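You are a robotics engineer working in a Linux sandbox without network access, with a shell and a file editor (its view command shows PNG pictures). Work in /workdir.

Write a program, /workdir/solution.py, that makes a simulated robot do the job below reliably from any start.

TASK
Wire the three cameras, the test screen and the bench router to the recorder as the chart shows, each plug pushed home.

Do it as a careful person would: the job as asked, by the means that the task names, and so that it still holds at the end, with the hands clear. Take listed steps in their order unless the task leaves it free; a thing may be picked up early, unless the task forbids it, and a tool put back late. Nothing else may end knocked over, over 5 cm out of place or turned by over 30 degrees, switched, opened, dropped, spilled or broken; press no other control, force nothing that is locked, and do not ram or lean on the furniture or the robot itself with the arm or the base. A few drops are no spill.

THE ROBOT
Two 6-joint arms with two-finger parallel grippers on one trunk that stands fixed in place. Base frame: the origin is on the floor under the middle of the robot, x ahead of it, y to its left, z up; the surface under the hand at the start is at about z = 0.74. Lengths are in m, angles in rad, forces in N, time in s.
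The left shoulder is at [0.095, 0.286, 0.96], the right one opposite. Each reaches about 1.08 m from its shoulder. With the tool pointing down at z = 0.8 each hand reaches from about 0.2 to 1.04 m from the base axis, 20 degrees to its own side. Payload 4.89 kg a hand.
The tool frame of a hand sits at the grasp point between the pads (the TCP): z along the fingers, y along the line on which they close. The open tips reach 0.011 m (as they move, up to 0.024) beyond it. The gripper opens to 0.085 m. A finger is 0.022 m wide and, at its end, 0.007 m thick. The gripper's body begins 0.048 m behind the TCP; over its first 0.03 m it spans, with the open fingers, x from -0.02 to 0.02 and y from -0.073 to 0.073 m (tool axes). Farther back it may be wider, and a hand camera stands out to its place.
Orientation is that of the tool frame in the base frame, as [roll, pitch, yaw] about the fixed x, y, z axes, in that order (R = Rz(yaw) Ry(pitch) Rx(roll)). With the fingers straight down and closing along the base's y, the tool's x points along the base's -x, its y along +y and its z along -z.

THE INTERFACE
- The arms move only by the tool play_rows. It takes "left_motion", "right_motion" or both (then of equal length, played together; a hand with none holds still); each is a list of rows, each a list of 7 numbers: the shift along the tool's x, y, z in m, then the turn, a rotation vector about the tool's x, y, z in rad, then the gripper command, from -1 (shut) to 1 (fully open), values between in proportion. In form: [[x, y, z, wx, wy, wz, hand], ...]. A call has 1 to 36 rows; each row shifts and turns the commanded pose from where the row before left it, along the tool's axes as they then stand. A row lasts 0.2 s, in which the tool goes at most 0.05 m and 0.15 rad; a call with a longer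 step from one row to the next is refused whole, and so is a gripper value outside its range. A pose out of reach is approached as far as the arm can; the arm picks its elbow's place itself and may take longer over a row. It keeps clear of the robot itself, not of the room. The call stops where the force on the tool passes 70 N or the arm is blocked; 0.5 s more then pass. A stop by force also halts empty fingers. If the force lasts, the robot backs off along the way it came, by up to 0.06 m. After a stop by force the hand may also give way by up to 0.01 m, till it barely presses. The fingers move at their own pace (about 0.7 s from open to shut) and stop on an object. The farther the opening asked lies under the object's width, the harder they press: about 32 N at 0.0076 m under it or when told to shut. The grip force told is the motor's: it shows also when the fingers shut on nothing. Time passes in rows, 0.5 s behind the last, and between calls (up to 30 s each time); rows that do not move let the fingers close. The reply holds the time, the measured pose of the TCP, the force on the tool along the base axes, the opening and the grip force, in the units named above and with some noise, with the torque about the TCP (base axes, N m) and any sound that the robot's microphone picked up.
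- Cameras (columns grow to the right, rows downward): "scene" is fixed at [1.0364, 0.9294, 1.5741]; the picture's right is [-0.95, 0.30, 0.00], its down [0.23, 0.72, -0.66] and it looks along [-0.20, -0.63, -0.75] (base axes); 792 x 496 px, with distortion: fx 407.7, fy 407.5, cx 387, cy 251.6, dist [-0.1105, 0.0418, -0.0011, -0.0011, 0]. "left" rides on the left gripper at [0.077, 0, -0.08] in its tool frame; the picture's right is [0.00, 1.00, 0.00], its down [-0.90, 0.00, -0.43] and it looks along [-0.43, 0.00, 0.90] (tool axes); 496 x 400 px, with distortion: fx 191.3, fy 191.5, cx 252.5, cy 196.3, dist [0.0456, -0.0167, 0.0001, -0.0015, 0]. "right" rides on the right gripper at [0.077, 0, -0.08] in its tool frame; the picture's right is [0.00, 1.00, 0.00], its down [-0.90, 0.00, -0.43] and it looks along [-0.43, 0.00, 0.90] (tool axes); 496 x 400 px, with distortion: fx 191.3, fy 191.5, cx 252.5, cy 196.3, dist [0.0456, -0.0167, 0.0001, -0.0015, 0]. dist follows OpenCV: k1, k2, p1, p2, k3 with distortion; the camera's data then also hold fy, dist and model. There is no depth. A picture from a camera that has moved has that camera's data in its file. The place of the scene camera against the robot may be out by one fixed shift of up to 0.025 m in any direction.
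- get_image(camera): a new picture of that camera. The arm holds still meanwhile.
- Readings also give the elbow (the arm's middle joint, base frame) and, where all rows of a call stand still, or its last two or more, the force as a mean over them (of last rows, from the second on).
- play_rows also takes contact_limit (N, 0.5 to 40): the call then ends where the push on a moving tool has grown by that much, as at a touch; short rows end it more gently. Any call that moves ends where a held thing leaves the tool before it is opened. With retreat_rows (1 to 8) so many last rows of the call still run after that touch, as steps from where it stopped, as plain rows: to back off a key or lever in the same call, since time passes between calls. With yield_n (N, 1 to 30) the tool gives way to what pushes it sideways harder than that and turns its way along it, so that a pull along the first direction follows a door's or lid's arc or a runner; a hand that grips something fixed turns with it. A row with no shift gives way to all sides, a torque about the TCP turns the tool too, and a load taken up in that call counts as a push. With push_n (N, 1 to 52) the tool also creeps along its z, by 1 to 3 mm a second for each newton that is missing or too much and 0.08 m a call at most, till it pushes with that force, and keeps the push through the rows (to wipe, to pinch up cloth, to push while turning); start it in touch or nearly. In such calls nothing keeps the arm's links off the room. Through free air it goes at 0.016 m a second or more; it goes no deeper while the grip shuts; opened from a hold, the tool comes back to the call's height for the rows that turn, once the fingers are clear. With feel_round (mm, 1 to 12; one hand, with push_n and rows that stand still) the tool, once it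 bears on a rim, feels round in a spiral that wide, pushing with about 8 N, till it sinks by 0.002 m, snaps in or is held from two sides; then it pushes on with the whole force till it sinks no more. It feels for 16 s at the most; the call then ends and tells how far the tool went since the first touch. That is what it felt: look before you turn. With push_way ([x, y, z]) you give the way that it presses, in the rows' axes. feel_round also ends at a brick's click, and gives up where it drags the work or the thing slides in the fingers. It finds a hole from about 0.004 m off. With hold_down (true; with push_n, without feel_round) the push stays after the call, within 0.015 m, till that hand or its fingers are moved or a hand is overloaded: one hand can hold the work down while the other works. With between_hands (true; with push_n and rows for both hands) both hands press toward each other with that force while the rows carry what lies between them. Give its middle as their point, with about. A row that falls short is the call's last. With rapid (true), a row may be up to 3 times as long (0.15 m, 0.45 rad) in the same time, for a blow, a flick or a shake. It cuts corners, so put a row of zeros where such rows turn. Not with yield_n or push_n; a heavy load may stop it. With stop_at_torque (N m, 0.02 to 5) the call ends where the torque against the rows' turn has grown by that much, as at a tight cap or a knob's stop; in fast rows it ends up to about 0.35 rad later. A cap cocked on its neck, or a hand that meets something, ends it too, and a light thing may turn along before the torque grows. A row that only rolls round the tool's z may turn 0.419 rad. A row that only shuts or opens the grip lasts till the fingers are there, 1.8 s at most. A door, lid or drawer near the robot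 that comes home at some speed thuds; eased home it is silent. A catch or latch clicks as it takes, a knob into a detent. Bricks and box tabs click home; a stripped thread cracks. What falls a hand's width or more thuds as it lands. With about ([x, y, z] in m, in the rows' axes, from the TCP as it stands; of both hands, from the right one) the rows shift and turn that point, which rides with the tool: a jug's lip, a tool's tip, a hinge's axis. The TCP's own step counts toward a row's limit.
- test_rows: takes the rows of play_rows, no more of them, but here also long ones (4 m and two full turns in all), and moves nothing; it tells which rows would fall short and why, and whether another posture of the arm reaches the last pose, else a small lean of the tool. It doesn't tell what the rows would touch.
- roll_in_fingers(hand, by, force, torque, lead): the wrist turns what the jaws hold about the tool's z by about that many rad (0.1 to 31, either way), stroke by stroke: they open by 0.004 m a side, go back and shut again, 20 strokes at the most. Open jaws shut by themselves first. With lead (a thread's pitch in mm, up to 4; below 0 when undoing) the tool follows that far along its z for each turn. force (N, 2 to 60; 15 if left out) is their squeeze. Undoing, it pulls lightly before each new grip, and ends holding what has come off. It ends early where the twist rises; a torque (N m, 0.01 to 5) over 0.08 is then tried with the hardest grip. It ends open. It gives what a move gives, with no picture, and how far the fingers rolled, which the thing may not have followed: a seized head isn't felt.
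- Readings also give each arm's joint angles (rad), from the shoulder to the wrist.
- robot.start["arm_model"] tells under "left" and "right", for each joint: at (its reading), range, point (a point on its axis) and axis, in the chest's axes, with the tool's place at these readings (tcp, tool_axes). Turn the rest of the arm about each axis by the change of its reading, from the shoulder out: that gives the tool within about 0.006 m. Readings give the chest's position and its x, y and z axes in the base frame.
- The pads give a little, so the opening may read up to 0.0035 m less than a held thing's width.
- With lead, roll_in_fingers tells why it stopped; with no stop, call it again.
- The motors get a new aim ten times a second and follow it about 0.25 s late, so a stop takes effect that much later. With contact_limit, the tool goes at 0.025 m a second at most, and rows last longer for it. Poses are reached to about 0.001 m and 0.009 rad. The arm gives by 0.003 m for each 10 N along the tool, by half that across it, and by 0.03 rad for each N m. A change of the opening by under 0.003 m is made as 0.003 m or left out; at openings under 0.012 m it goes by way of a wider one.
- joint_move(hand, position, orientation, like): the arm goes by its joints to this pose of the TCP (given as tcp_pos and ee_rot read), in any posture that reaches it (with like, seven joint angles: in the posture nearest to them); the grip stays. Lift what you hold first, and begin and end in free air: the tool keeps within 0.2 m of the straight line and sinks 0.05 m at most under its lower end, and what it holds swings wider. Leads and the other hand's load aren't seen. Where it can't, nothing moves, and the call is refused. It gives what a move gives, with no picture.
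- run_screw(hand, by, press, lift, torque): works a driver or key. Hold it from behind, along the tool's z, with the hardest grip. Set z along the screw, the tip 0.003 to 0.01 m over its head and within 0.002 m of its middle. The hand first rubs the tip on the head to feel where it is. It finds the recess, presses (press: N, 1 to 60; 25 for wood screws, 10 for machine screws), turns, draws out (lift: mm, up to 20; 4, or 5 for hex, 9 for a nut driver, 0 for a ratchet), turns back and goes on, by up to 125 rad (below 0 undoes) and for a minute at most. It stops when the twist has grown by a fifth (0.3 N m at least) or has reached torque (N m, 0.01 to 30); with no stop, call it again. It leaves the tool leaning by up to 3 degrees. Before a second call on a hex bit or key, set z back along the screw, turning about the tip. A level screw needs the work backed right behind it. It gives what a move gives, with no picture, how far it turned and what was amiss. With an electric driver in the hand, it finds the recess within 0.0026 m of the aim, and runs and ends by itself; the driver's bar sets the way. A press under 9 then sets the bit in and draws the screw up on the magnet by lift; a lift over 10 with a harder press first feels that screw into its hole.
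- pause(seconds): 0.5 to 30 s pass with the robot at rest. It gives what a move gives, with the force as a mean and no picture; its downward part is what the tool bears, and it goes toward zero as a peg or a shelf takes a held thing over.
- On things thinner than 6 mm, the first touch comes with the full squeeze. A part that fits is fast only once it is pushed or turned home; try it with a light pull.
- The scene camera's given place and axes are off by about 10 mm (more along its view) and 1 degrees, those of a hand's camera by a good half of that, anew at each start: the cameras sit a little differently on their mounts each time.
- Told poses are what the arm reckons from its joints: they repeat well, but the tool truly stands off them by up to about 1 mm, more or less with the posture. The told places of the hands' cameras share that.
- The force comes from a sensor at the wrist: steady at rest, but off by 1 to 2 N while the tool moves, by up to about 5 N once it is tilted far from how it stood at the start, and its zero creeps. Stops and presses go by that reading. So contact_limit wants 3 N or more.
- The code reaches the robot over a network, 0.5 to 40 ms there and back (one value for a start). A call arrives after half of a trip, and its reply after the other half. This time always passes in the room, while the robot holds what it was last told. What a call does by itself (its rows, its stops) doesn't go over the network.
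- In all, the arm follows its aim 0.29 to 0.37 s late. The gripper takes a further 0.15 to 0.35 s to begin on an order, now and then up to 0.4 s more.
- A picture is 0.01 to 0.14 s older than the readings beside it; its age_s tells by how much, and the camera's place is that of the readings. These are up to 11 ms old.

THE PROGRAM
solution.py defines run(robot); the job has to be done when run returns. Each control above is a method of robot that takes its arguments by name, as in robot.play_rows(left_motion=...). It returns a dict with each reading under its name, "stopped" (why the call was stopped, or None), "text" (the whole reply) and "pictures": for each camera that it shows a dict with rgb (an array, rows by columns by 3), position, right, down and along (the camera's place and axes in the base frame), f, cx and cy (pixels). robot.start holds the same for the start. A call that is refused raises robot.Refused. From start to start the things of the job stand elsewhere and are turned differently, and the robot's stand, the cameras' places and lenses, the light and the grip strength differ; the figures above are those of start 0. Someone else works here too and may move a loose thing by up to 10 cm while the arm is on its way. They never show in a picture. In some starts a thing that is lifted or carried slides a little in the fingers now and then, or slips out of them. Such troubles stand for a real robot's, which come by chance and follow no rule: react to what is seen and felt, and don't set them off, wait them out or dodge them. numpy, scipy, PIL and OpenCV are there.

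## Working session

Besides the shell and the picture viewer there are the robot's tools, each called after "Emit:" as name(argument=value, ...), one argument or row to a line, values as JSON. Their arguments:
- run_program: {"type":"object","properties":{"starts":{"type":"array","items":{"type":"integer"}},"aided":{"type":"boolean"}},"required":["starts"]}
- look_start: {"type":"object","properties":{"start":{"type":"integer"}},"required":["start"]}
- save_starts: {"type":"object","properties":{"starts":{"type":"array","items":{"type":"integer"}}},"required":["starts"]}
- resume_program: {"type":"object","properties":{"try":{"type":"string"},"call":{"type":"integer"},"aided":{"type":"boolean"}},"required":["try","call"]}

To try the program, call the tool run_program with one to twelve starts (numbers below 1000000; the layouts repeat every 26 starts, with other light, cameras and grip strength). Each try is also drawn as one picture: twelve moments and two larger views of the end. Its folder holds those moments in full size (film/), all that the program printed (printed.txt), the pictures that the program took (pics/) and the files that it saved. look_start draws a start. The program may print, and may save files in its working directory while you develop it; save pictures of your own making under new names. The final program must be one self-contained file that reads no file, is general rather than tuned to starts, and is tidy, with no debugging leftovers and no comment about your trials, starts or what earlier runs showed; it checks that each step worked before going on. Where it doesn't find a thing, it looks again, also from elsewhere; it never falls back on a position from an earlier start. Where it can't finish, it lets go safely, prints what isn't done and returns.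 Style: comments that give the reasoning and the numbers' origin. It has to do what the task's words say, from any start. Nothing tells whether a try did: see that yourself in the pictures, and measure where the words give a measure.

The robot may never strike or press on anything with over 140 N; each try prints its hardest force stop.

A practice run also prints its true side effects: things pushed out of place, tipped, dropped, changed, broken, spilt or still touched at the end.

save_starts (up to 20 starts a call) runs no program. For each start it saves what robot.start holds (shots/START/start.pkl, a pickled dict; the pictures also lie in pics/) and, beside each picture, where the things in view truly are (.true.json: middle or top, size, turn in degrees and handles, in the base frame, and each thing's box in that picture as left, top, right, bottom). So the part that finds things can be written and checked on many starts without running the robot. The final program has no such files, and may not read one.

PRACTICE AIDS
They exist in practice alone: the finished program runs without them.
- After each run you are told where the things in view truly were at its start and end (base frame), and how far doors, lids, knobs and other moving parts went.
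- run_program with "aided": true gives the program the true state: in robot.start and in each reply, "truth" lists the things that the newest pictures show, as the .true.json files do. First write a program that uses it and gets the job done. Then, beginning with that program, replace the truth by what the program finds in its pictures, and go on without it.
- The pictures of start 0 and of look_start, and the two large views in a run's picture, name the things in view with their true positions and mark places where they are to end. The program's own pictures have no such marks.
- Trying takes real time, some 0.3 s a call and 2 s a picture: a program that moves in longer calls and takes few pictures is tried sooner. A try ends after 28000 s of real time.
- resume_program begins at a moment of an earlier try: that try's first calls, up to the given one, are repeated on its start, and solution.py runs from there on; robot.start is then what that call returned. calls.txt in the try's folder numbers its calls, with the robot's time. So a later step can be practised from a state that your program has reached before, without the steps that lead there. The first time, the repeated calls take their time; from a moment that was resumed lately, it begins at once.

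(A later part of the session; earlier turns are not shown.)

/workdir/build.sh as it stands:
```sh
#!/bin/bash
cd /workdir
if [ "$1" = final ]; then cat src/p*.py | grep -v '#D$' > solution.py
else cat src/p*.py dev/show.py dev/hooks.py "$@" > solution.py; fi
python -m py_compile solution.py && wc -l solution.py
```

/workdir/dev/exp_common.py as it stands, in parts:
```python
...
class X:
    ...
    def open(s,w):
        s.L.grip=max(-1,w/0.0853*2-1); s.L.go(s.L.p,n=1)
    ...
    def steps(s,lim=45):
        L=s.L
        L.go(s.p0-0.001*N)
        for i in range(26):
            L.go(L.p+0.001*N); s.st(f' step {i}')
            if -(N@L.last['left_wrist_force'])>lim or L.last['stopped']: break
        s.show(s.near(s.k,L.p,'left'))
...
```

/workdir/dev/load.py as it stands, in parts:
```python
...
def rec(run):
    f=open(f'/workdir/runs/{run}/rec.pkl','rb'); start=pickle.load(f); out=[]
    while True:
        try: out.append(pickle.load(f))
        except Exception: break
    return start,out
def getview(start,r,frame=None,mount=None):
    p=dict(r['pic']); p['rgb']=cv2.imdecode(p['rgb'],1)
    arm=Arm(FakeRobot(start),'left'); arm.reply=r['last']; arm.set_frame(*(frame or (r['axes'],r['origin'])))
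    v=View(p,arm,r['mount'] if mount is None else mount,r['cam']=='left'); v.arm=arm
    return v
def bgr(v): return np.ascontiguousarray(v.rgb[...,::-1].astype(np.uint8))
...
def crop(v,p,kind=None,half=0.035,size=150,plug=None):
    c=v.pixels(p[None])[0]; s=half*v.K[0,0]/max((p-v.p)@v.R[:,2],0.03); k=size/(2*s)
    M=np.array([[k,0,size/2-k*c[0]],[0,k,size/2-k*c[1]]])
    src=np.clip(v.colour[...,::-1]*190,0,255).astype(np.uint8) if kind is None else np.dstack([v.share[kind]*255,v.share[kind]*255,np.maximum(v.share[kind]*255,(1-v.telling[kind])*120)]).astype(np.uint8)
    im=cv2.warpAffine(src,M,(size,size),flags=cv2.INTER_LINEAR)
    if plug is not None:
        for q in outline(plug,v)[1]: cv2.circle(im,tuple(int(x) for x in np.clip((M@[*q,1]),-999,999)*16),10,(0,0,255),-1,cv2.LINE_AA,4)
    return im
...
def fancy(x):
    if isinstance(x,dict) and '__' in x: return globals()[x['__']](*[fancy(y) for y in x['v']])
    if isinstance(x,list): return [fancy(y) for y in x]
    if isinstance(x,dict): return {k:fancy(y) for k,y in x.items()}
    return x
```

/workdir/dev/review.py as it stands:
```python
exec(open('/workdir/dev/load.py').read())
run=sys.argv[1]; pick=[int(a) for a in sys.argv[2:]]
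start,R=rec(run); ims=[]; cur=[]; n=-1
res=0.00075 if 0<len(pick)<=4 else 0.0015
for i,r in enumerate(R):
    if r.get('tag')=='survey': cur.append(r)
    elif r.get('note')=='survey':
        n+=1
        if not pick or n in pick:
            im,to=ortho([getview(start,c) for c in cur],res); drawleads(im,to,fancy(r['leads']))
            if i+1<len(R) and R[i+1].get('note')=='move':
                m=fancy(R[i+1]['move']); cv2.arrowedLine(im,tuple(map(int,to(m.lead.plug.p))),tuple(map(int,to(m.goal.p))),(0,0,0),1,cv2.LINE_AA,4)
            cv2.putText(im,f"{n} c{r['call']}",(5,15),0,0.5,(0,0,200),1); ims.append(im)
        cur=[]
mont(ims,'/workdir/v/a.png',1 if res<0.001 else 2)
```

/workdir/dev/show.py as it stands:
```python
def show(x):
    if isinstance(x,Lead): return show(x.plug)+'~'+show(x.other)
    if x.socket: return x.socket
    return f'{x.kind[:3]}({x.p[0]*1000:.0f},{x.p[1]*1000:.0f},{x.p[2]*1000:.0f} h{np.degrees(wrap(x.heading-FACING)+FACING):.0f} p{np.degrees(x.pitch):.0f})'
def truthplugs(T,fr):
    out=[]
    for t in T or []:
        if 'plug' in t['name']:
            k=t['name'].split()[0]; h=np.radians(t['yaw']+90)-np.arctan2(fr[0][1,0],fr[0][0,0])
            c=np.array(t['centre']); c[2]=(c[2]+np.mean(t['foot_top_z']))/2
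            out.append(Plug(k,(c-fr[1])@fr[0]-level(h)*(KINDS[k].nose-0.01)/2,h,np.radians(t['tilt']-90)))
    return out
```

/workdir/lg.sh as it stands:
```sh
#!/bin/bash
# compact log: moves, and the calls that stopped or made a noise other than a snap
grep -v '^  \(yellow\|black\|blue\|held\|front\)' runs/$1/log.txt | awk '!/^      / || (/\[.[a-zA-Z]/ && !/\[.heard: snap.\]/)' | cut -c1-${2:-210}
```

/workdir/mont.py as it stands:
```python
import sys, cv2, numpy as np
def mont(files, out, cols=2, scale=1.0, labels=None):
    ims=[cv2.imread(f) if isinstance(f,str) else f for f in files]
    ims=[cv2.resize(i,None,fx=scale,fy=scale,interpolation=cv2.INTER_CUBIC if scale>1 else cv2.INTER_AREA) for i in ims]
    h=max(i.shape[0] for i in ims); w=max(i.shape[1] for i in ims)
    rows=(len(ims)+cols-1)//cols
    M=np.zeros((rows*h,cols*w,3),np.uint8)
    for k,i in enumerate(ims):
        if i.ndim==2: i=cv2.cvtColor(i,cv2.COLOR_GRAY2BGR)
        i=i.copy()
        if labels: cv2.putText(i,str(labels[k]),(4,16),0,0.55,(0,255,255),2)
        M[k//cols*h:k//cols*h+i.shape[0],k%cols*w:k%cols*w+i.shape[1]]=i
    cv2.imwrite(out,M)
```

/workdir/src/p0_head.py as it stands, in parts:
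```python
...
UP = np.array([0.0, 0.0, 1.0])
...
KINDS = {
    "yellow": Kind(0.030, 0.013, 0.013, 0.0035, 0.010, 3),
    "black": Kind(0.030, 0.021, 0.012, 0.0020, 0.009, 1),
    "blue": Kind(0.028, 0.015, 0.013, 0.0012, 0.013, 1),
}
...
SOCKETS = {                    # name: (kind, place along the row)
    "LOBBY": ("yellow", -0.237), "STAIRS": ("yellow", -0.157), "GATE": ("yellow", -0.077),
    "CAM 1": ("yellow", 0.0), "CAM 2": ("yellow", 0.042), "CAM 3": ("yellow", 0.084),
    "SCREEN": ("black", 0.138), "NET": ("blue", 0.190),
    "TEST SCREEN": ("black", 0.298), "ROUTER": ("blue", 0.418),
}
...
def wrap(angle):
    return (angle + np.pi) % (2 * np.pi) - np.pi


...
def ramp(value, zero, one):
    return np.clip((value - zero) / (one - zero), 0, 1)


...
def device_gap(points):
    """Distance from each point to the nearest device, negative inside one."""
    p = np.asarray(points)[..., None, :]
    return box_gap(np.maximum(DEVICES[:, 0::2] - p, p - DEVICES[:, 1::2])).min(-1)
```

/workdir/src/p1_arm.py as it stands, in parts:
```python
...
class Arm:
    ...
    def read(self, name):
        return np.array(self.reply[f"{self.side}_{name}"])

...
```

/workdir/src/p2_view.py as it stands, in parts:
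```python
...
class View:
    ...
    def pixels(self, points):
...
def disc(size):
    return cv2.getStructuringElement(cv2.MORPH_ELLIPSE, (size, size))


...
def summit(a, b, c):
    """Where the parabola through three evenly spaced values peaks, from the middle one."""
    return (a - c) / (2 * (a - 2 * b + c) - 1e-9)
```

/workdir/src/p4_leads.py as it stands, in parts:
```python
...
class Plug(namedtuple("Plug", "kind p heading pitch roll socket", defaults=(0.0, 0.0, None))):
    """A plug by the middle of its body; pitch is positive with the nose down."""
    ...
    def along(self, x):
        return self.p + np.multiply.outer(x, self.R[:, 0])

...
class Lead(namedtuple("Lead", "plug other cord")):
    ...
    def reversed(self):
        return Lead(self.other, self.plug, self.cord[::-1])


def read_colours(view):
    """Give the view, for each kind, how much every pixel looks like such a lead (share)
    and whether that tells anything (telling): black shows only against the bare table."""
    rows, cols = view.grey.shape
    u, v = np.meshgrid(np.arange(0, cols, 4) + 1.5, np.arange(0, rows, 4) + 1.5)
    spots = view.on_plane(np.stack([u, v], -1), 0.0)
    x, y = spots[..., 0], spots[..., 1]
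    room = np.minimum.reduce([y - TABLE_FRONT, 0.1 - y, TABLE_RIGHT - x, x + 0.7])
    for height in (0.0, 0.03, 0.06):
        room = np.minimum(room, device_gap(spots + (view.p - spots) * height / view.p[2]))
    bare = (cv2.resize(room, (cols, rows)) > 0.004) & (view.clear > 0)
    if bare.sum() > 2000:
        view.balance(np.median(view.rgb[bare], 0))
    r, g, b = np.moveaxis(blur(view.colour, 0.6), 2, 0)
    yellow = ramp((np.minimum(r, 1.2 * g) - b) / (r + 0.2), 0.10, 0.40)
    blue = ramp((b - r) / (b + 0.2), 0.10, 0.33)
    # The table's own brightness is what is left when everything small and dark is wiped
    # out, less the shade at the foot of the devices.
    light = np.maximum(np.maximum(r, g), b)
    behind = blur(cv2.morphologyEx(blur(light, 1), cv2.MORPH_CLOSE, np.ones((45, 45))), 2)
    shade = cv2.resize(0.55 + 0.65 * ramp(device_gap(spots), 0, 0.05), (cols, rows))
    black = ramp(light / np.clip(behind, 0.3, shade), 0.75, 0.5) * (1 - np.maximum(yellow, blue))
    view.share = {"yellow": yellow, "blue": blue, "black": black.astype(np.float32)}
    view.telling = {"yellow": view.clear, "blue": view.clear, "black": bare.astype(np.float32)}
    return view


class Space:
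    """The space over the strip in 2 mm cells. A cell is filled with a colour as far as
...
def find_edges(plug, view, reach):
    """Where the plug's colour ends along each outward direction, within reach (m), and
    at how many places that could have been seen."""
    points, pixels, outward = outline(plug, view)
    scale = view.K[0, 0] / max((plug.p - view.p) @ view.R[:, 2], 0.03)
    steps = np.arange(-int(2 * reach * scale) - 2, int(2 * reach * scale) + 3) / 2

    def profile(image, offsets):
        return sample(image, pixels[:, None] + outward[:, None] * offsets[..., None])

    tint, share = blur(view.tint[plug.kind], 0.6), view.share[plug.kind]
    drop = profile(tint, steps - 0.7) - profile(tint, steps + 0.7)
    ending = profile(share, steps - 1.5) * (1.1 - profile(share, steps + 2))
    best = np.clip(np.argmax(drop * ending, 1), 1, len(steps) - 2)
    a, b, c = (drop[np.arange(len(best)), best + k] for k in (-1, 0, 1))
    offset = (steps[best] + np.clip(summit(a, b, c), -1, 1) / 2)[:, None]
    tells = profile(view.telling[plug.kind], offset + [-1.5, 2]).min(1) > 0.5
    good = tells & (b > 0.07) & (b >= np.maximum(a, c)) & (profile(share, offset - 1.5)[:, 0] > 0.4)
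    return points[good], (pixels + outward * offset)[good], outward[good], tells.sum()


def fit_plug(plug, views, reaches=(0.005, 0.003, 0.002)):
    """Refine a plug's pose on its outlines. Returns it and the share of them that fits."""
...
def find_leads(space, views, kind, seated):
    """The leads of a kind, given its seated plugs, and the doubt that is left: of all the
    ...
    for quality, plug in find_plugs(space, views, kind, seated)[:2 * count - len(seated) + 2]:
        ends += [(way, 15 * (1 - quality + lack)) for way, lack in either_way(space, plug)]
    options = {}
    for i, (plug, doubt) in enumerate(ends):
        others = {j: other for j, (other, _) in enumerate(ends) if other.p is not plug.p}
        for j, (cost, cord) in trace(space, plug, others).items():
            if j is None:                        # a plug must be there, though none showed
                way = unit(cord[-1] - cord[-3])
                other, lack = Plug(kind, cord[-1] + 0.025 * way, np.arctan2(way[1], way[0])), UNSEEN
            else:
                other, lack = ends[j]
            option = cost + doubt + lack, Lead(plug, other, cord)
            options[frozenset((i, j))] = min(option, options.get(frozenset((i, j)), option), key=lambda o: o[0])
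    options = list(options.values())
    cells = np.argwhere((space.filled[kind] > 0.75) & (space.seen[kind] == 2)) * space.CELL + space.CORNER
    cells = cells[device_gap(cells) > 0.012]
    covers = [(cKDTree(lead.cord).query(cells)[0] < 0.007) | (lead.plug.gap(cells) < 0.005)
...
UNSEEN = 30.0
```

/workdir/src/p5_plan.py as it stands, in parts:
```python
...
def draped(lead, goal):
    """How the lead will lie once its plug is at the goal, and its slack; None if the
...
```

```bash
cd /workdir && sed -n '5,200p' runs/008_start16/log.txt | sed "s/{'contact_limit': \([0-9.]*\)}/g\1/; s/^ *//" | cut -c1-200; python - <<'E'
exec(open('/workdir/dev/load.py').read())
start,R=rec('008_start16'); ims=[bgr(getview(start,r))[::-1,::-1][110:290,130:370] for r in R if r.get('tag')=='exp']
mont([ims[i] for i in (0,1,5,6,10,11,13,14)],'v/a.png',4,1.5)
E
```

```text
PRESS bla(431,-28,6 h3 p2)
52 81  p [430.5 -29.5 150.3] F [-0.7 -0.1  0.1] w 4.1 0.0 
53 83  p [431.5 -31.3  67.4] F [-0.4  0.4  0.4] w 4.1 0.0 
54 84  p [430.7 -26.3  40.5] F [-0.6 -0.1  0.3] w 4.1 0.0 
55 85  p [430.7 -26.4  40.6] F [-0.4 -0.6  0. ] w 4.1 0.0 
56 86  p [430.6 -26.4  39.5] F [-0.8 -0.1  0. ] w 4.1 0.1 
57 87  p [430.6 -26.6  38.5] F [-0.5  0.1  0.1] w 4.1 0.1 
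58 88  p [430.5 -26.5  38.6] F [-0.9 -0.4  0. ] w 4.1 0.0 
59 89  p [430.7 -26.5  37.6] F [-0.8 -0.1  0.2] w 4.1 0.1 
60 90  p [430.9 -26.4  37.4] F [0.4 0.1 2.4] w 3.7 0.1 
61 91  p [430.8 -26.6  37.2] F [-0.  -0.4  2.7] w 0.0 4.1 
62 93  p [430.8 -26.6  37.2] F [-0.7  0.6  0.6] w 0.0 8.1 
63 94  p [430.9 -26.7  37.1] F [-0.4 -0.1  5.9] w 0.0 26.2 
64 97  p [431.  -34.7  36.6] F [ 1.  -2.4  5.5] w 0.0 7.7 ['stopped in row 3 (left hand): the held thing left the tool; the commanded pose is now the measured one']
at [431.7 -28.8   5.6  -0.    0. ]
66 98  p [430.7 -42.7  36.4] F [-0.4  0.9 -0.1] w 4.4 0.0 
at [433.2 -28.7   5.6   1.    0. ]
68 99  p [430.5 -50.2  37.1] F [-0.8  0.8  0.3] w 4.4 0.1 
at [433.2 -28.7   5.6   1.    0. ]
70 101  p [430.6 -58.4  36.9] F [0.1 0.8 0.2] w 4.4 0.0 
at [433.2 -28.7   5.6   1.    0. ]
72 102  p [430.4 -66.4  36.7] F [-0.7  1.1 -0.2] w 4.4 0.0 
at [433.2 -28.7   5.6   1.    0. ]
74 103  p [430.7 -66.2 160.5] F [-0.6  0.4 -0.8] w 4.4 0.1 
PRESS yel(-123,-21,8 h152 p3)
75 107  p [-123.   -24.2  149.5] F [-0.2  0.6 -0.1] w 4.4 0.0 
76 109  p [-123.8  -24.    68. ] F [-0.7  0.7  0.3] w 4.4 0.0 
77 110  p [-122.3  -19.4   43. ] F [-0.4  0.3  0.7] w 4.4 0.0 
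78 111  p [-122.3  -19.4   42.1] F [-0.2  0.5  0.4] w 4.4 0.1 
79 112  p [-122.3  -19.4   42.1] F [-0.2  0.6  0.3] w 4.4 0.1 
80 113  p [-122.3  -19.4   40.8] F [-0.4  0.5  0. ] w 4.4 0.1 
81 114  p [-122.4  -19.3   40.1] F [-0.8  0.3 -0.1] w 4.4 0.2 
82 115  p [-122.4  -19.3   40.1] F [-0.6  0.2  0.2] w 4.4 0.1 
83 116  p [-122.3  -19.2   38.9] F [-0.6  0.9  0. ] w 4.4 0.1 
84 116  p [-122.1  -19.4   38.3] F [-0.6  0.1  0.7] w 4.4 0.5 
85 117  p [-122.1  -19.4   38.3] F [-0.6  0.4  2.1] w 4.4 0.1 
86 118  p [-122.1  -19.4   38.2] F [-0.6  0.4  3.8] w 4.4 0.1 
87 119  p [-122.1  -19.4   38.2] F [-0.6  0.4  3.8] w 4.4 0.0 
88 120  p [-122.2  -19.4   38.2] F [-0.3  0.   5.7] w 4.4 0.1 
89 121  p [-122.6  -25.9   38.2] F [-0.8  2.5  5.3] w 4.1 0.0 
at [-123.8  -22.1    6.9  154.     0. ]
91 122  p [-121.9  -34.1   37.4] F [-1.6  2.1  3. ] w 4.1 0.1 
at [-124.5  -24.2    6.9  156.     0. ]
93 124  p [-122.3  -43.2   36.4] F [-0.6  1.   2.3] w 4.4 0.0 
at [-125.2  -26.4    6.9  158.     0. ]
95 125  p [-122.   -51.1   35.6] F [-0.6  0.9 -0.1] w 4.4 0.0 
at [-125.2  -27.8    5.9  159.     0. ]
97 126  p [-122.2  -58.5   35.2] F [-0.1  0.7  0.6] w 4.4 0.1 
at [-126.   -27.1    6.9  160.    -2. ]
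99 128  p [-123.   -59.5  160.7] F [-0.5  0.2  0.3] w 4.4 0.1 
LEAN bla(31,-36,6 h181 p1)
100 132  p [ 40.1 -52.5 150.1] F [-0.3  0.   0.3] w 27.4 0.0 
101 134  p [ 40.  -52.3  59.7] F [-0.7  0.4  0.2] w 27.4 0.1 
102 136 g4 p [ 37.5 -43.6  31.6] F [-0.8  0.6  0.5] w 27.4 0.1 
103 138 g3 p [ 37.9 -43.3  29.1] F [-0.3  0.6  1.4] w 27.4 0.1 ["stopped in row 7 (left hand): the force on the tool changed by as much as was asked; the commanded pose now lies on the row's line, as 
104 139  p [ 37.9 -43.2  29.1] F [-0.4  0.8  0.8] w 27.4 0.1 
106 140  p [ 37.2 -43.4  34.7] F [ 0.4 -1.7 10. ] w 0.0 25.9 
at [  31.9  -27.2    5.6 -178.     0. ]
108 141 g7 p [ 39.4 -48.7  48.8] F [-0.4  0.4  0.2] w 0.0 26.1 ['stopped in row 1 (left hand): the held thing left the tool; the commanded pose is now the measured one']
at [  31.9  -27.2    5.6 -179.     0. ]
110 143 g4.0 p [ 37.7 -44.   35.4] F [-0.4  0.1  1.4] w 0.0 26.8 ["stopped in row 1 (left hand): the force on the tool changed by as much as was asked; the commanded pose now lies on the row's line, a
111 144  p [ 37.8 -44.3  35.4] F [-0.2  0.1  0.4] w 8.1 0.1 
112 147 g7.0 p [ 42.4 -59.3  82.6] F [-0.4  0.6 -0.3] w 8.1 0.0 
113 150 g7.0 p [ 42.  -58.4 160.4] F [ 0.2  0.9 -0.6] w 8.1 0.0 
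CORD [ 0.1671 -0.0482  0.0022]
0.0033118200612904706
114 156  p [159.3 -53.9 150.6] F [-1.3  0.6  0.7] w 20.0 0.1 
115 157  p [159.3 -54.1  87.2] F [-0.7  0.6  0.4] w 20.0 0.0 
116 161 g4 p [167.9 -48.3  29.6] F [-1.3 -0.3  1.9] w 20.0 0.0 ["stopped in row 3 (left hand): the force on the tool changed by as much as was asked; the commanded pose now lies on the row's line, as 
117 162 g3 p [167.9 -48.3  29.6] F [-0.8 -0.4  1.9] w 20.0 0.1 ["stopped in row 3 (left hand): the force on the tool changed by as much as was asked; the commanded pose now lies on the row's line, as 
118 163  p [167.9 -48.4  29.7] F [-1.2 -0.1  1.1] w 20.0 0.0 
120 164  p [167.9 -48.4  29.7] F [-1.3 -0.2  0.8] w 0.0 28.6 
122 169 g7 p [ 167.8 -148.3   50. ] F [-0.9  1.2  0.5] w 0.0 28.7 
124 171 g4.0 p [ 167.6 -148.1   29.4] F [-1.3  0.4  0.9] w 0.0 28.7 
125 172  p [ 167.6 -148.1   29.3] F [-0.8  0.4  0.5] w 8.1 0.1 
126 174 g7.0 p [ 160.3 -152.9   78.1] F [-1.   0.8  0. ] w 8.1 0.1 
127 178 g7.0 p [ 161.1 -153.4  160.3] F [-0.4  0.4 -0.2] w 8.1 0.1 
yellow [(99, 22), (121, 44)] ['yel(106,-116,7 h-16 p-1)~yel(-281,-51,7 h169 p2)', 'yel(-126,-29,8 h157 p3)~yel(266,-61,7 h2 p-1)', 'yel(38,-161,7 h2 p-2)~yel(-360,-181,6 h185 p0)']
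black [(149, 17), (198, 44)] ['bla(434,-30,6 h2 p2)~bla(35,-33,6 h177 p1)']
blue [(62, 20), (77, 42)] ['blu(170,-175,6 h178 p0)~blu(572,-188,6 h-4 p0)']
```

View /workdir/v/a.png

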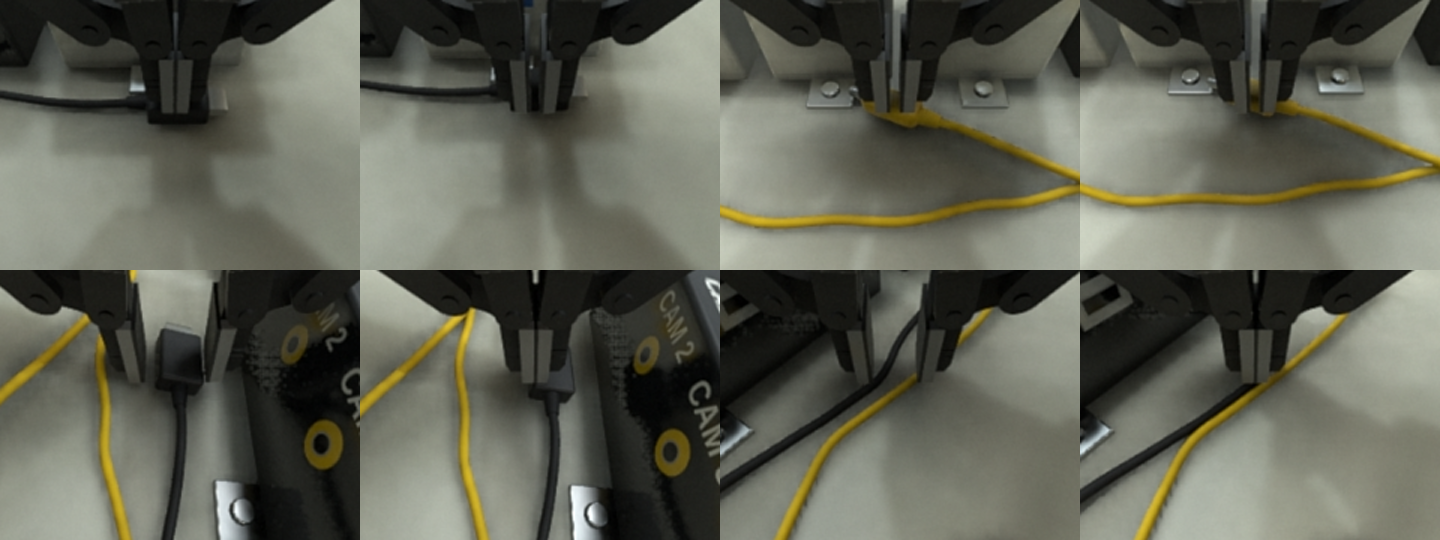

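```bash
cd /workdir
cat > dev/t_close.py <<'E'
exec(open('/workdir/dev/load.py').read())
ims=[];E=[]
for run in sys.argv[1:]:
    run,_,which=run.partition(':'); which=[int(a) for a in which.split(',') if a]
    start,R=rec(run); n=-1
    for i,r in enumerate(R):
        if r.get('note')=='move':
            n+=1; m=fancy(r['move']); C=list(itertools.takewhile(lambda c:c.get('tag')=='close',R[i+1:]))
            if not C or (which and n not in which): continue
            vs=[read_colours(getview(start,c)) for c in C]
            p,q=fit_plug(m.lead.plug,vs)
            T=[x for x in truthplugs(C[0]['truth'],(r['axes'],r['origin'])) if x.kind==p.kind]
            if T:
                tr=min(T,key=lambda x:np.linalg.norm(x.p-p.p)); e=np.r_[(p.p-tr.p)*1000,np.degrees([wrap(p.heading-tr.heading),p.pitch,tr.pitch,p.roll]),q]
                if abs(e[:3]).max()<5: E.append(e)
            if which:
                print(n,show(p),q)
                for v in vs:
                    size=250; im=crop(v,p.p,half=0.03,size=size,plug=p); c=v.pixels(p.p[None])[0]; k=size/(2*0.03*v.K[0,0]/((p.p-v.p)@v.R[:,2]))
                    for f in find_edges(p,v,0.002)[1]: cv2.circle(im,tuple(int(x) for x in ((f-c)*k+size/2)*16),14,(255,0,0),-1,cv2.LINE_AA,4)
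                    ims.append(im)
                ims.append(crop(vs[0],p.p,p.kind,0.03,size))
if E: print(len(E),np.mean(E,0),np.std(E,0),np.min(E,0)[-1])
if ims: mont(ims,'/workdir/v/a.png',6)
E
python dev/t_close.py 007_start1:1,3,5 007_start0:0,3,4 007_start16:0,3
```

```text
1 yel(-209,-55,7 h179 p1) 0.5138888888888888
3 yel(130,-27,7 h14 p1) 0.273972602739726
5 yel(61,-45,6 h4 p0) 0.25
0 yel(16,-129,6 h-2 p0) 0.684931506849315
3 bla(166,-84,6 h178 p-1) 0.8125
4 blu(138,-181,6 h179 p-0) 0.6634615384615384
0 yel(-124,-21,7 h151 p2) 0.3783783783783784
3 bla(431,-28,6 h2 p1) 0.6106194690265486
8 [ 0.0674 -0.3461  0.1868 -0.3701  0.4579 -0.625   0.1626  0.5235] [0.9721 0.7587 0.3468 2.0595 1.015  0.857  0.7353 0.192 ] 0.25
```

View /workdir/v/a.png

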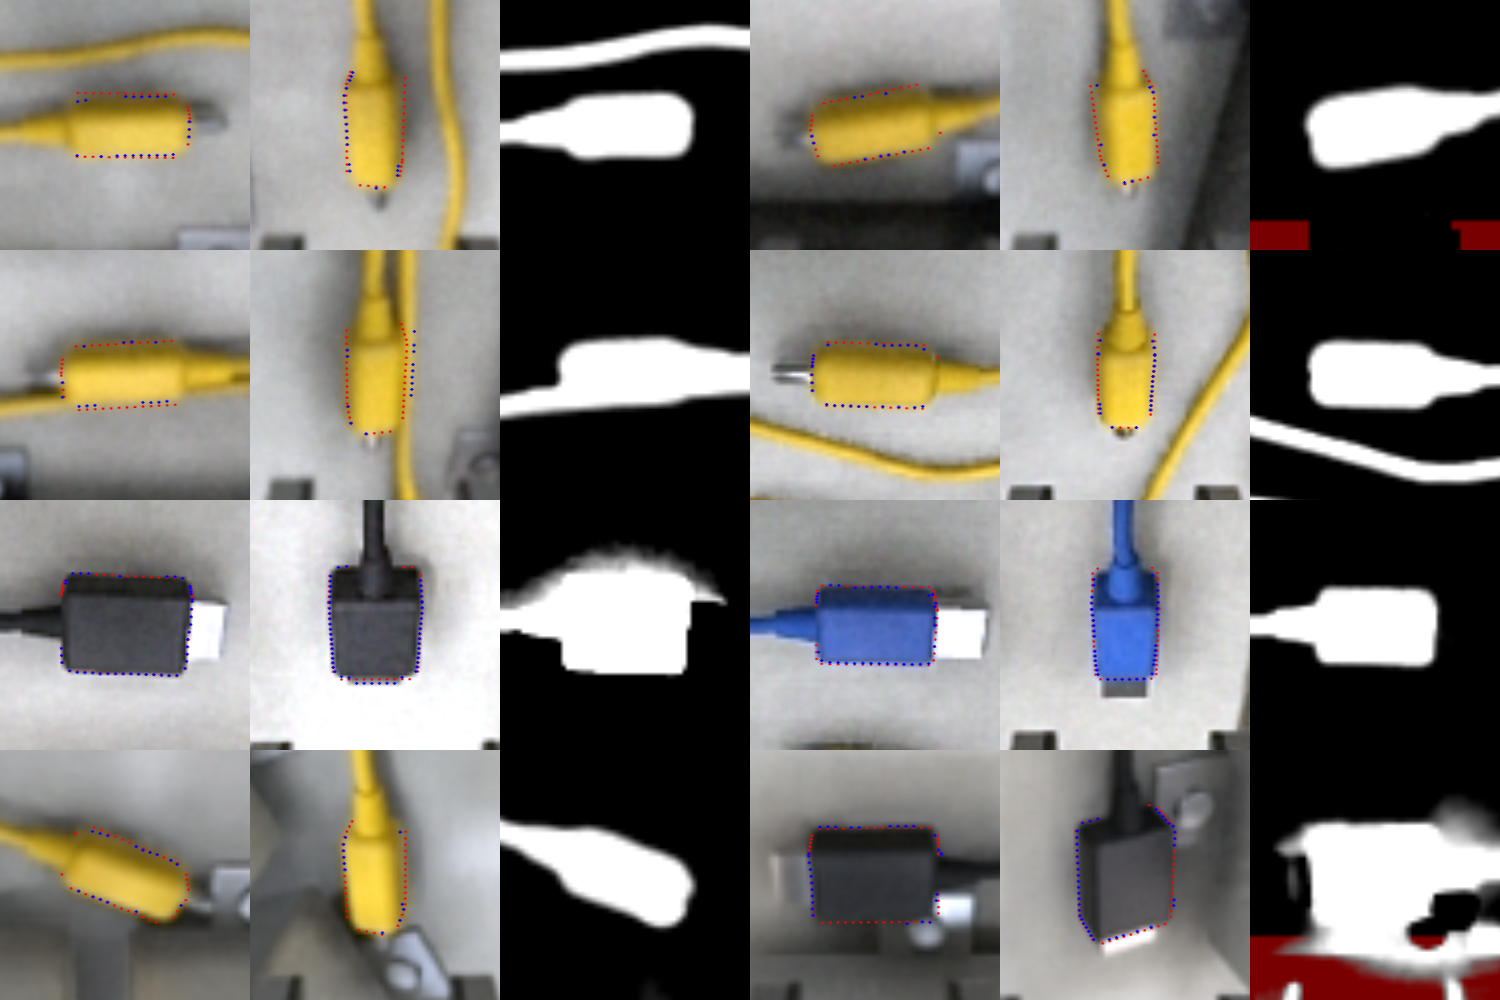

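```bash
cd /workdir && python - <<'E'
s=open('src/p4_leads.py').read()
a=s.index("    ending = profile(share"); b=s.index("    return points[good]")
s=s[:a]+'''    # Of the places where it drops fastest, take the one with the least colour beyond.
    score = (drop * (drop == ndimage.maximum_filter1d(drop, 3))
             * profile(share, steps - 1.5) * (1.3 - profile(share, steps + 2.5)))
    best = np.argmax(score[:, 1:-1], 1) + 1
    a, b, c = (drop[np.arange(len(best)), best + k] for k in (-1, 0, 1))
    offset = (steps[best] + np.clip(summit(a, b, c), -1, 1) / 2)[:, None]
    tells = profile(view.telling[plug.kind], offset + [-1.5, 2]).min(1) > 0.5
    good = tells & (b > 0.05) & (b >= np.maximum(a, c)) & (profile(share, offset - 1.5)[:, 0] > 0.3)
'''+s[b:]
a=s.index("    # The table's own brightness"); b=s.index('    view.share = ')
s=s[:a]+'''    # Black is what is much darker than the table, whose own brightness is what is left
    # when dark things are wiped out. A blurred cord is paler, but too thin for a shadow.
    light = np.maximum(np.maximum(r, g), b)
    near, wide = (cv2.morphologyEx(light, cv2.MORPH_CLOSE, shape) for shape in (disc(9), np.ones((45, 45))))
    shade = cv2.resize(0.55 + 0.65 * ramp(device_gap(spots), 0, 0.05), (cols, rows))
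    black = np.maximum(ramp(light / np.clip(wide, 0.3, shade), 0.8, 0.35), ramp(light / np.maximum(near, 0.3), 0.88, 0.6))
    black *= 1 - np.maximum(yellow, blue)
'''+s[b:]
s=s.replace("""other, lack = Plug(kind, cord[-1] + 0.025 * way, np.arctan2(way[1], way[0])), UNSEEN""",
"""other, lack = Plug(kind, cord[-1] + 0.025 * way + 0.003 * UP, np.arctan2(way[1], way[0])), UNSEEN""")
open('src/p4_leads.py','w').write(s)
E
cat > dev/t_surveys.py <<'E'
import os; os.environ['OMP_NUM_THREADS']='1'; os.environ['OPENBLAS_NUM_THREADS']='1'
exec(open('/workdir/dev/load.py').read())
cv2.setNumThreads(1)
from multiprocessing import Pool
def surveys(run):
    start,R=rec(run); cur=[]; out=[]
    for r in R:
        if r.get('tag')=='survey': cur.append(r)
        elif r.get('note')=='survey': out.append((cur,r)); cur=[]
    return start,out
def one(arg):
    run,_,which=arg.partition(':'); start,S=surveys(run); out=[]
    for n in [int(a) for a in which.split(',') if a] or range(len(S)):
        C,r=S[n]; views=[read_colours(getview(start,c)) for c in C]; sp=Space(views); seats=fancy(r['seats'])
        T=sum([truthplugs(c['truth'],(r['axes'],r['origin'])) for c in C],[]); s=f'{run}:{n}'
        for kind in KINDS:
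            rk=find_leads(sp,views,kind,[seats[k] for k in r['seated'] if SOCKETS[k][0]==kind])
            s+=f' | {kind[:3]} '+(f'{rk[0][1]:.0f} +{rk[min(1,len(rk)-1)][0]-rk[0][0]:.0f}' if rk else 'NONE')
            for l in rk[0][2] if rk else []:
                for p in l[:2]:
                    if not T: continue
                    tr=min((x for x in T if x.kind==kind),key=lambda x:np.linalg.norm(x.p-p.p),default=p)
                    e=np.r_[(p.p-tr.p)*1000,np.degrees(wrap(p.heading-tr.heading))]
                    s+=(show(p)+str(e.round()) if abs(e[:3]).max()>3 or abs(e[3])>7 else '')
        out.append(s)
    return '\n'.join(out)
if __name__=='__main__':
    with Pool(2) as p:
        for o in p.imap(one,sys.argv[1:]): print(o)
E
python dev/t_surveys.py 007_start1:0,2,3,5 007_start16:0,3,5,9,14 007_start19:0,1,2,5 007_start0:6,11
cat > dev/t_drape.py <<'E'
exec(open('/workdir/dev/load.py').read())
D=[]
for run in sys.argv[1:]:
    run=run.replace('runs/',''); start,R=rec(run); N=[r for r in R if r.get('note') in('move','survey')]
    for a,b in zip(N,N[1:]):
        if a['note']=='move' and b['note']=='survey':
            m=fancy(a['move']); ends=[e for l in fancy(b['leads']) for e in (l,l.reversed()) if e.plug.kind==m.goal.kind and np.linalg.norm(e.plug.p-m.goal.p)<0.015]
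            if ends and not m.lead.other.socket:
                e=ends[0]; D.append((m,e)); p=draped(m.lead,m.goal)[0]
                print(show(m.lead),'>',show(m.goal),'| real',show(e.other),'pred',show(p.other),round(1000*np.linalg.norm(e.other.tail-m.goal.along(-0.06))))
E
python dev/t_drape.py runs/007_*
```

```text
007_start1:0 | yel 15 +23 | bla 7 +32 | blu 12 +25
007_start1:2 | yel 15 +24 | bla 7 +23 | blu 14 +16
007_start1:3 | yel 14 +25 | bla 7 +31 | blu 13 +24
007_start1:5 | yel 15 +26 | bla 7 +22 | blu 13 +18
007_start16:0 | yel 7 +26 | bla 13 +30 | blu 10 +24
007_start16:3 | yel 8 +27 | bla 11 +30 | blu 11 +18
007_start16:5 | yel 7 +30 | bla 13 +28 | blu 11 +17
007_start16:9 | yel 7 +31 | bla 15 +23 | blu 10 +19
007_start16:14 | yel 10 +28 | bla 17 +27 | blu 8 +34
007_start19:0 | yel 12 +25 | bla 12 +29 | blu 9 +26
007_start19:1 | yel 11 +26 | bla 38 +13bla(102,-11,8 h157 p0)[ 4.  5.  2. -5.] | blu 10 +29
007_start19:2 | yel 11 +23 | bla 36 +17bla(100,-16,13 h160 p0)[ 3.  0.  7. -1.] | blu 10 +27
007_start19:5 | yel 10 +24 | bla 34 +0bla(180,-14,15 h162 p0)[ 4.  3.  9. -5.] | blu 9 +26
007_start0:6 | yel 8 +25 | bla 11 +35 | blu 9 +26
007_start0:11 | yel 9 +0 | bla 11 +0 | blu 8 +0
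yel(16,-129,6 h-2 p-0)~yel(-384,-114,7 h177 p0) > CAM 2 | real yel(-284,-129,6 h173 p-0) pred yel(-282,-119,6 h183 p0) 308
yel(-49,-86,6 h186 p-0)~yel(347,-51,7 h7 p1) > yel(-289,-175,6 h180 p0) | real yel(91,-83,7 h20 p1) pred yel(104,-92,6 h11 p0) 308
yel(91,-83,7 h20 p1)~yel(-289,-176,6 h180 p0) > CAM 1 | real yel(-319,-178,6 h185 p-0) pred yel(-289,-176,6 h180 p0) 313
bla(166,-84,6 h178 p-0)~bla(566,-103,6 h-2 p0) > SCREEN | real bla(448,-126,6 h16 p0) pred bla(465,-90,6 h-2 p0) 293
blu(138,-181,7 h179 p1)~blu(539,-189,6 h-4 p0) > NET | real blu(495,-194,6 h-2 p-0) pred blu(500,-185,6 h-12 p0) 308
yel(137,-134,7 h-10 p0)~yel(-253,-53,6 h166 p0) > CAM 3 | real yel(-227,-68,6 h154 p0) pred yel(-240,-57,6 h172 p0) 291
yel(-210,-55,7 h179 p3)~yel(187,-37,8 h2 p-2) > yel(-250,-115,6 h180 p0) | real yel(130,-30,12 h10 p0) pred yel(145,-37,6 h8 p0) 305
yel(-123,-21,7 h151 p2)~yel(266,-61,7 h3 p0) > yel(-303,-115,6 h180 p0) | real yel(88,-76,7 h10 p1) pred yel(99,-70,6 h6 p0) 309
yel(88,-76,7 h10 p1)~yel(-307,-118,7 h179 p1) > CAM 1 | real yel(-324,-117,7 h172 p-0) pred yel(-307,-118,7 h179 p1) 305
blu(170,-169,6 h176 p0)~blu(572,-188,6 h-3 p-0) > NET | real blu(495,-194,6 h-0 p-0) pred blu(502,-174,6 h-11 p0) 307
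yel(100,-125,7 h10 p-1)~yel(-278,-54,7 h154 p-2) > CAM 2 | real yel(-270,-57,7 h153 p-0) pred yel(-278,-54,7 h154 p-2) 292
yel(201,-41,7 h6 p2)~yel(-198,-47,7 h177 p1) > yel(161,-85,6 h0 p0) | real yel(-233,-45,7 h167 p3) pred yel(-198,-47,7 h177 p1) 311
bla(491,-81,6 h-6 p1)~bla(100,-16,10 h163 p0) > bla(571,-85,6 h0 p0) | real bla(175,-31,7 h169 p-1) pred bla(169,-39,6 h168 p0) 315
yel(161,-85,7 h-5 p-1)~yel(-233,-45,7 h167 p3) > CAM 3 | real yel(-223,-55,7 h155 p2) pred yel(-233,-45,7 h167 p3) 286
yel(34,-145,7 h1 p-1)~yel(-354,-168,6 h170 p-0) > CAM 1 | real yel(-328,-166,7 h188 p1) pred yel(-314,-171,6 h184 p0) 317
blu(154,-156,6 h180 p0)~blu(556,-152,6 h-1 p-0) > NET | real blu(503,-159,6 h6 p0) pred blu(509,-148,6 h-7 p0) 305
yel(-381,-132,6 h175 p0)~yel(15,-186,6 h-4 p0) > yel(-341,-115,6 h180 p0) | real yel(46,-192,6 h-12 p0) pred yel(15,-186,6 h-4 p0) 311
yel(46,-192,6 h-12 p0)~yel(-342,-114,6 h178 p0) > CAM 2 | real yel(-283,-128,7 h172 p-0) pred yel(-281,-122,6 h183 p0) 308
```

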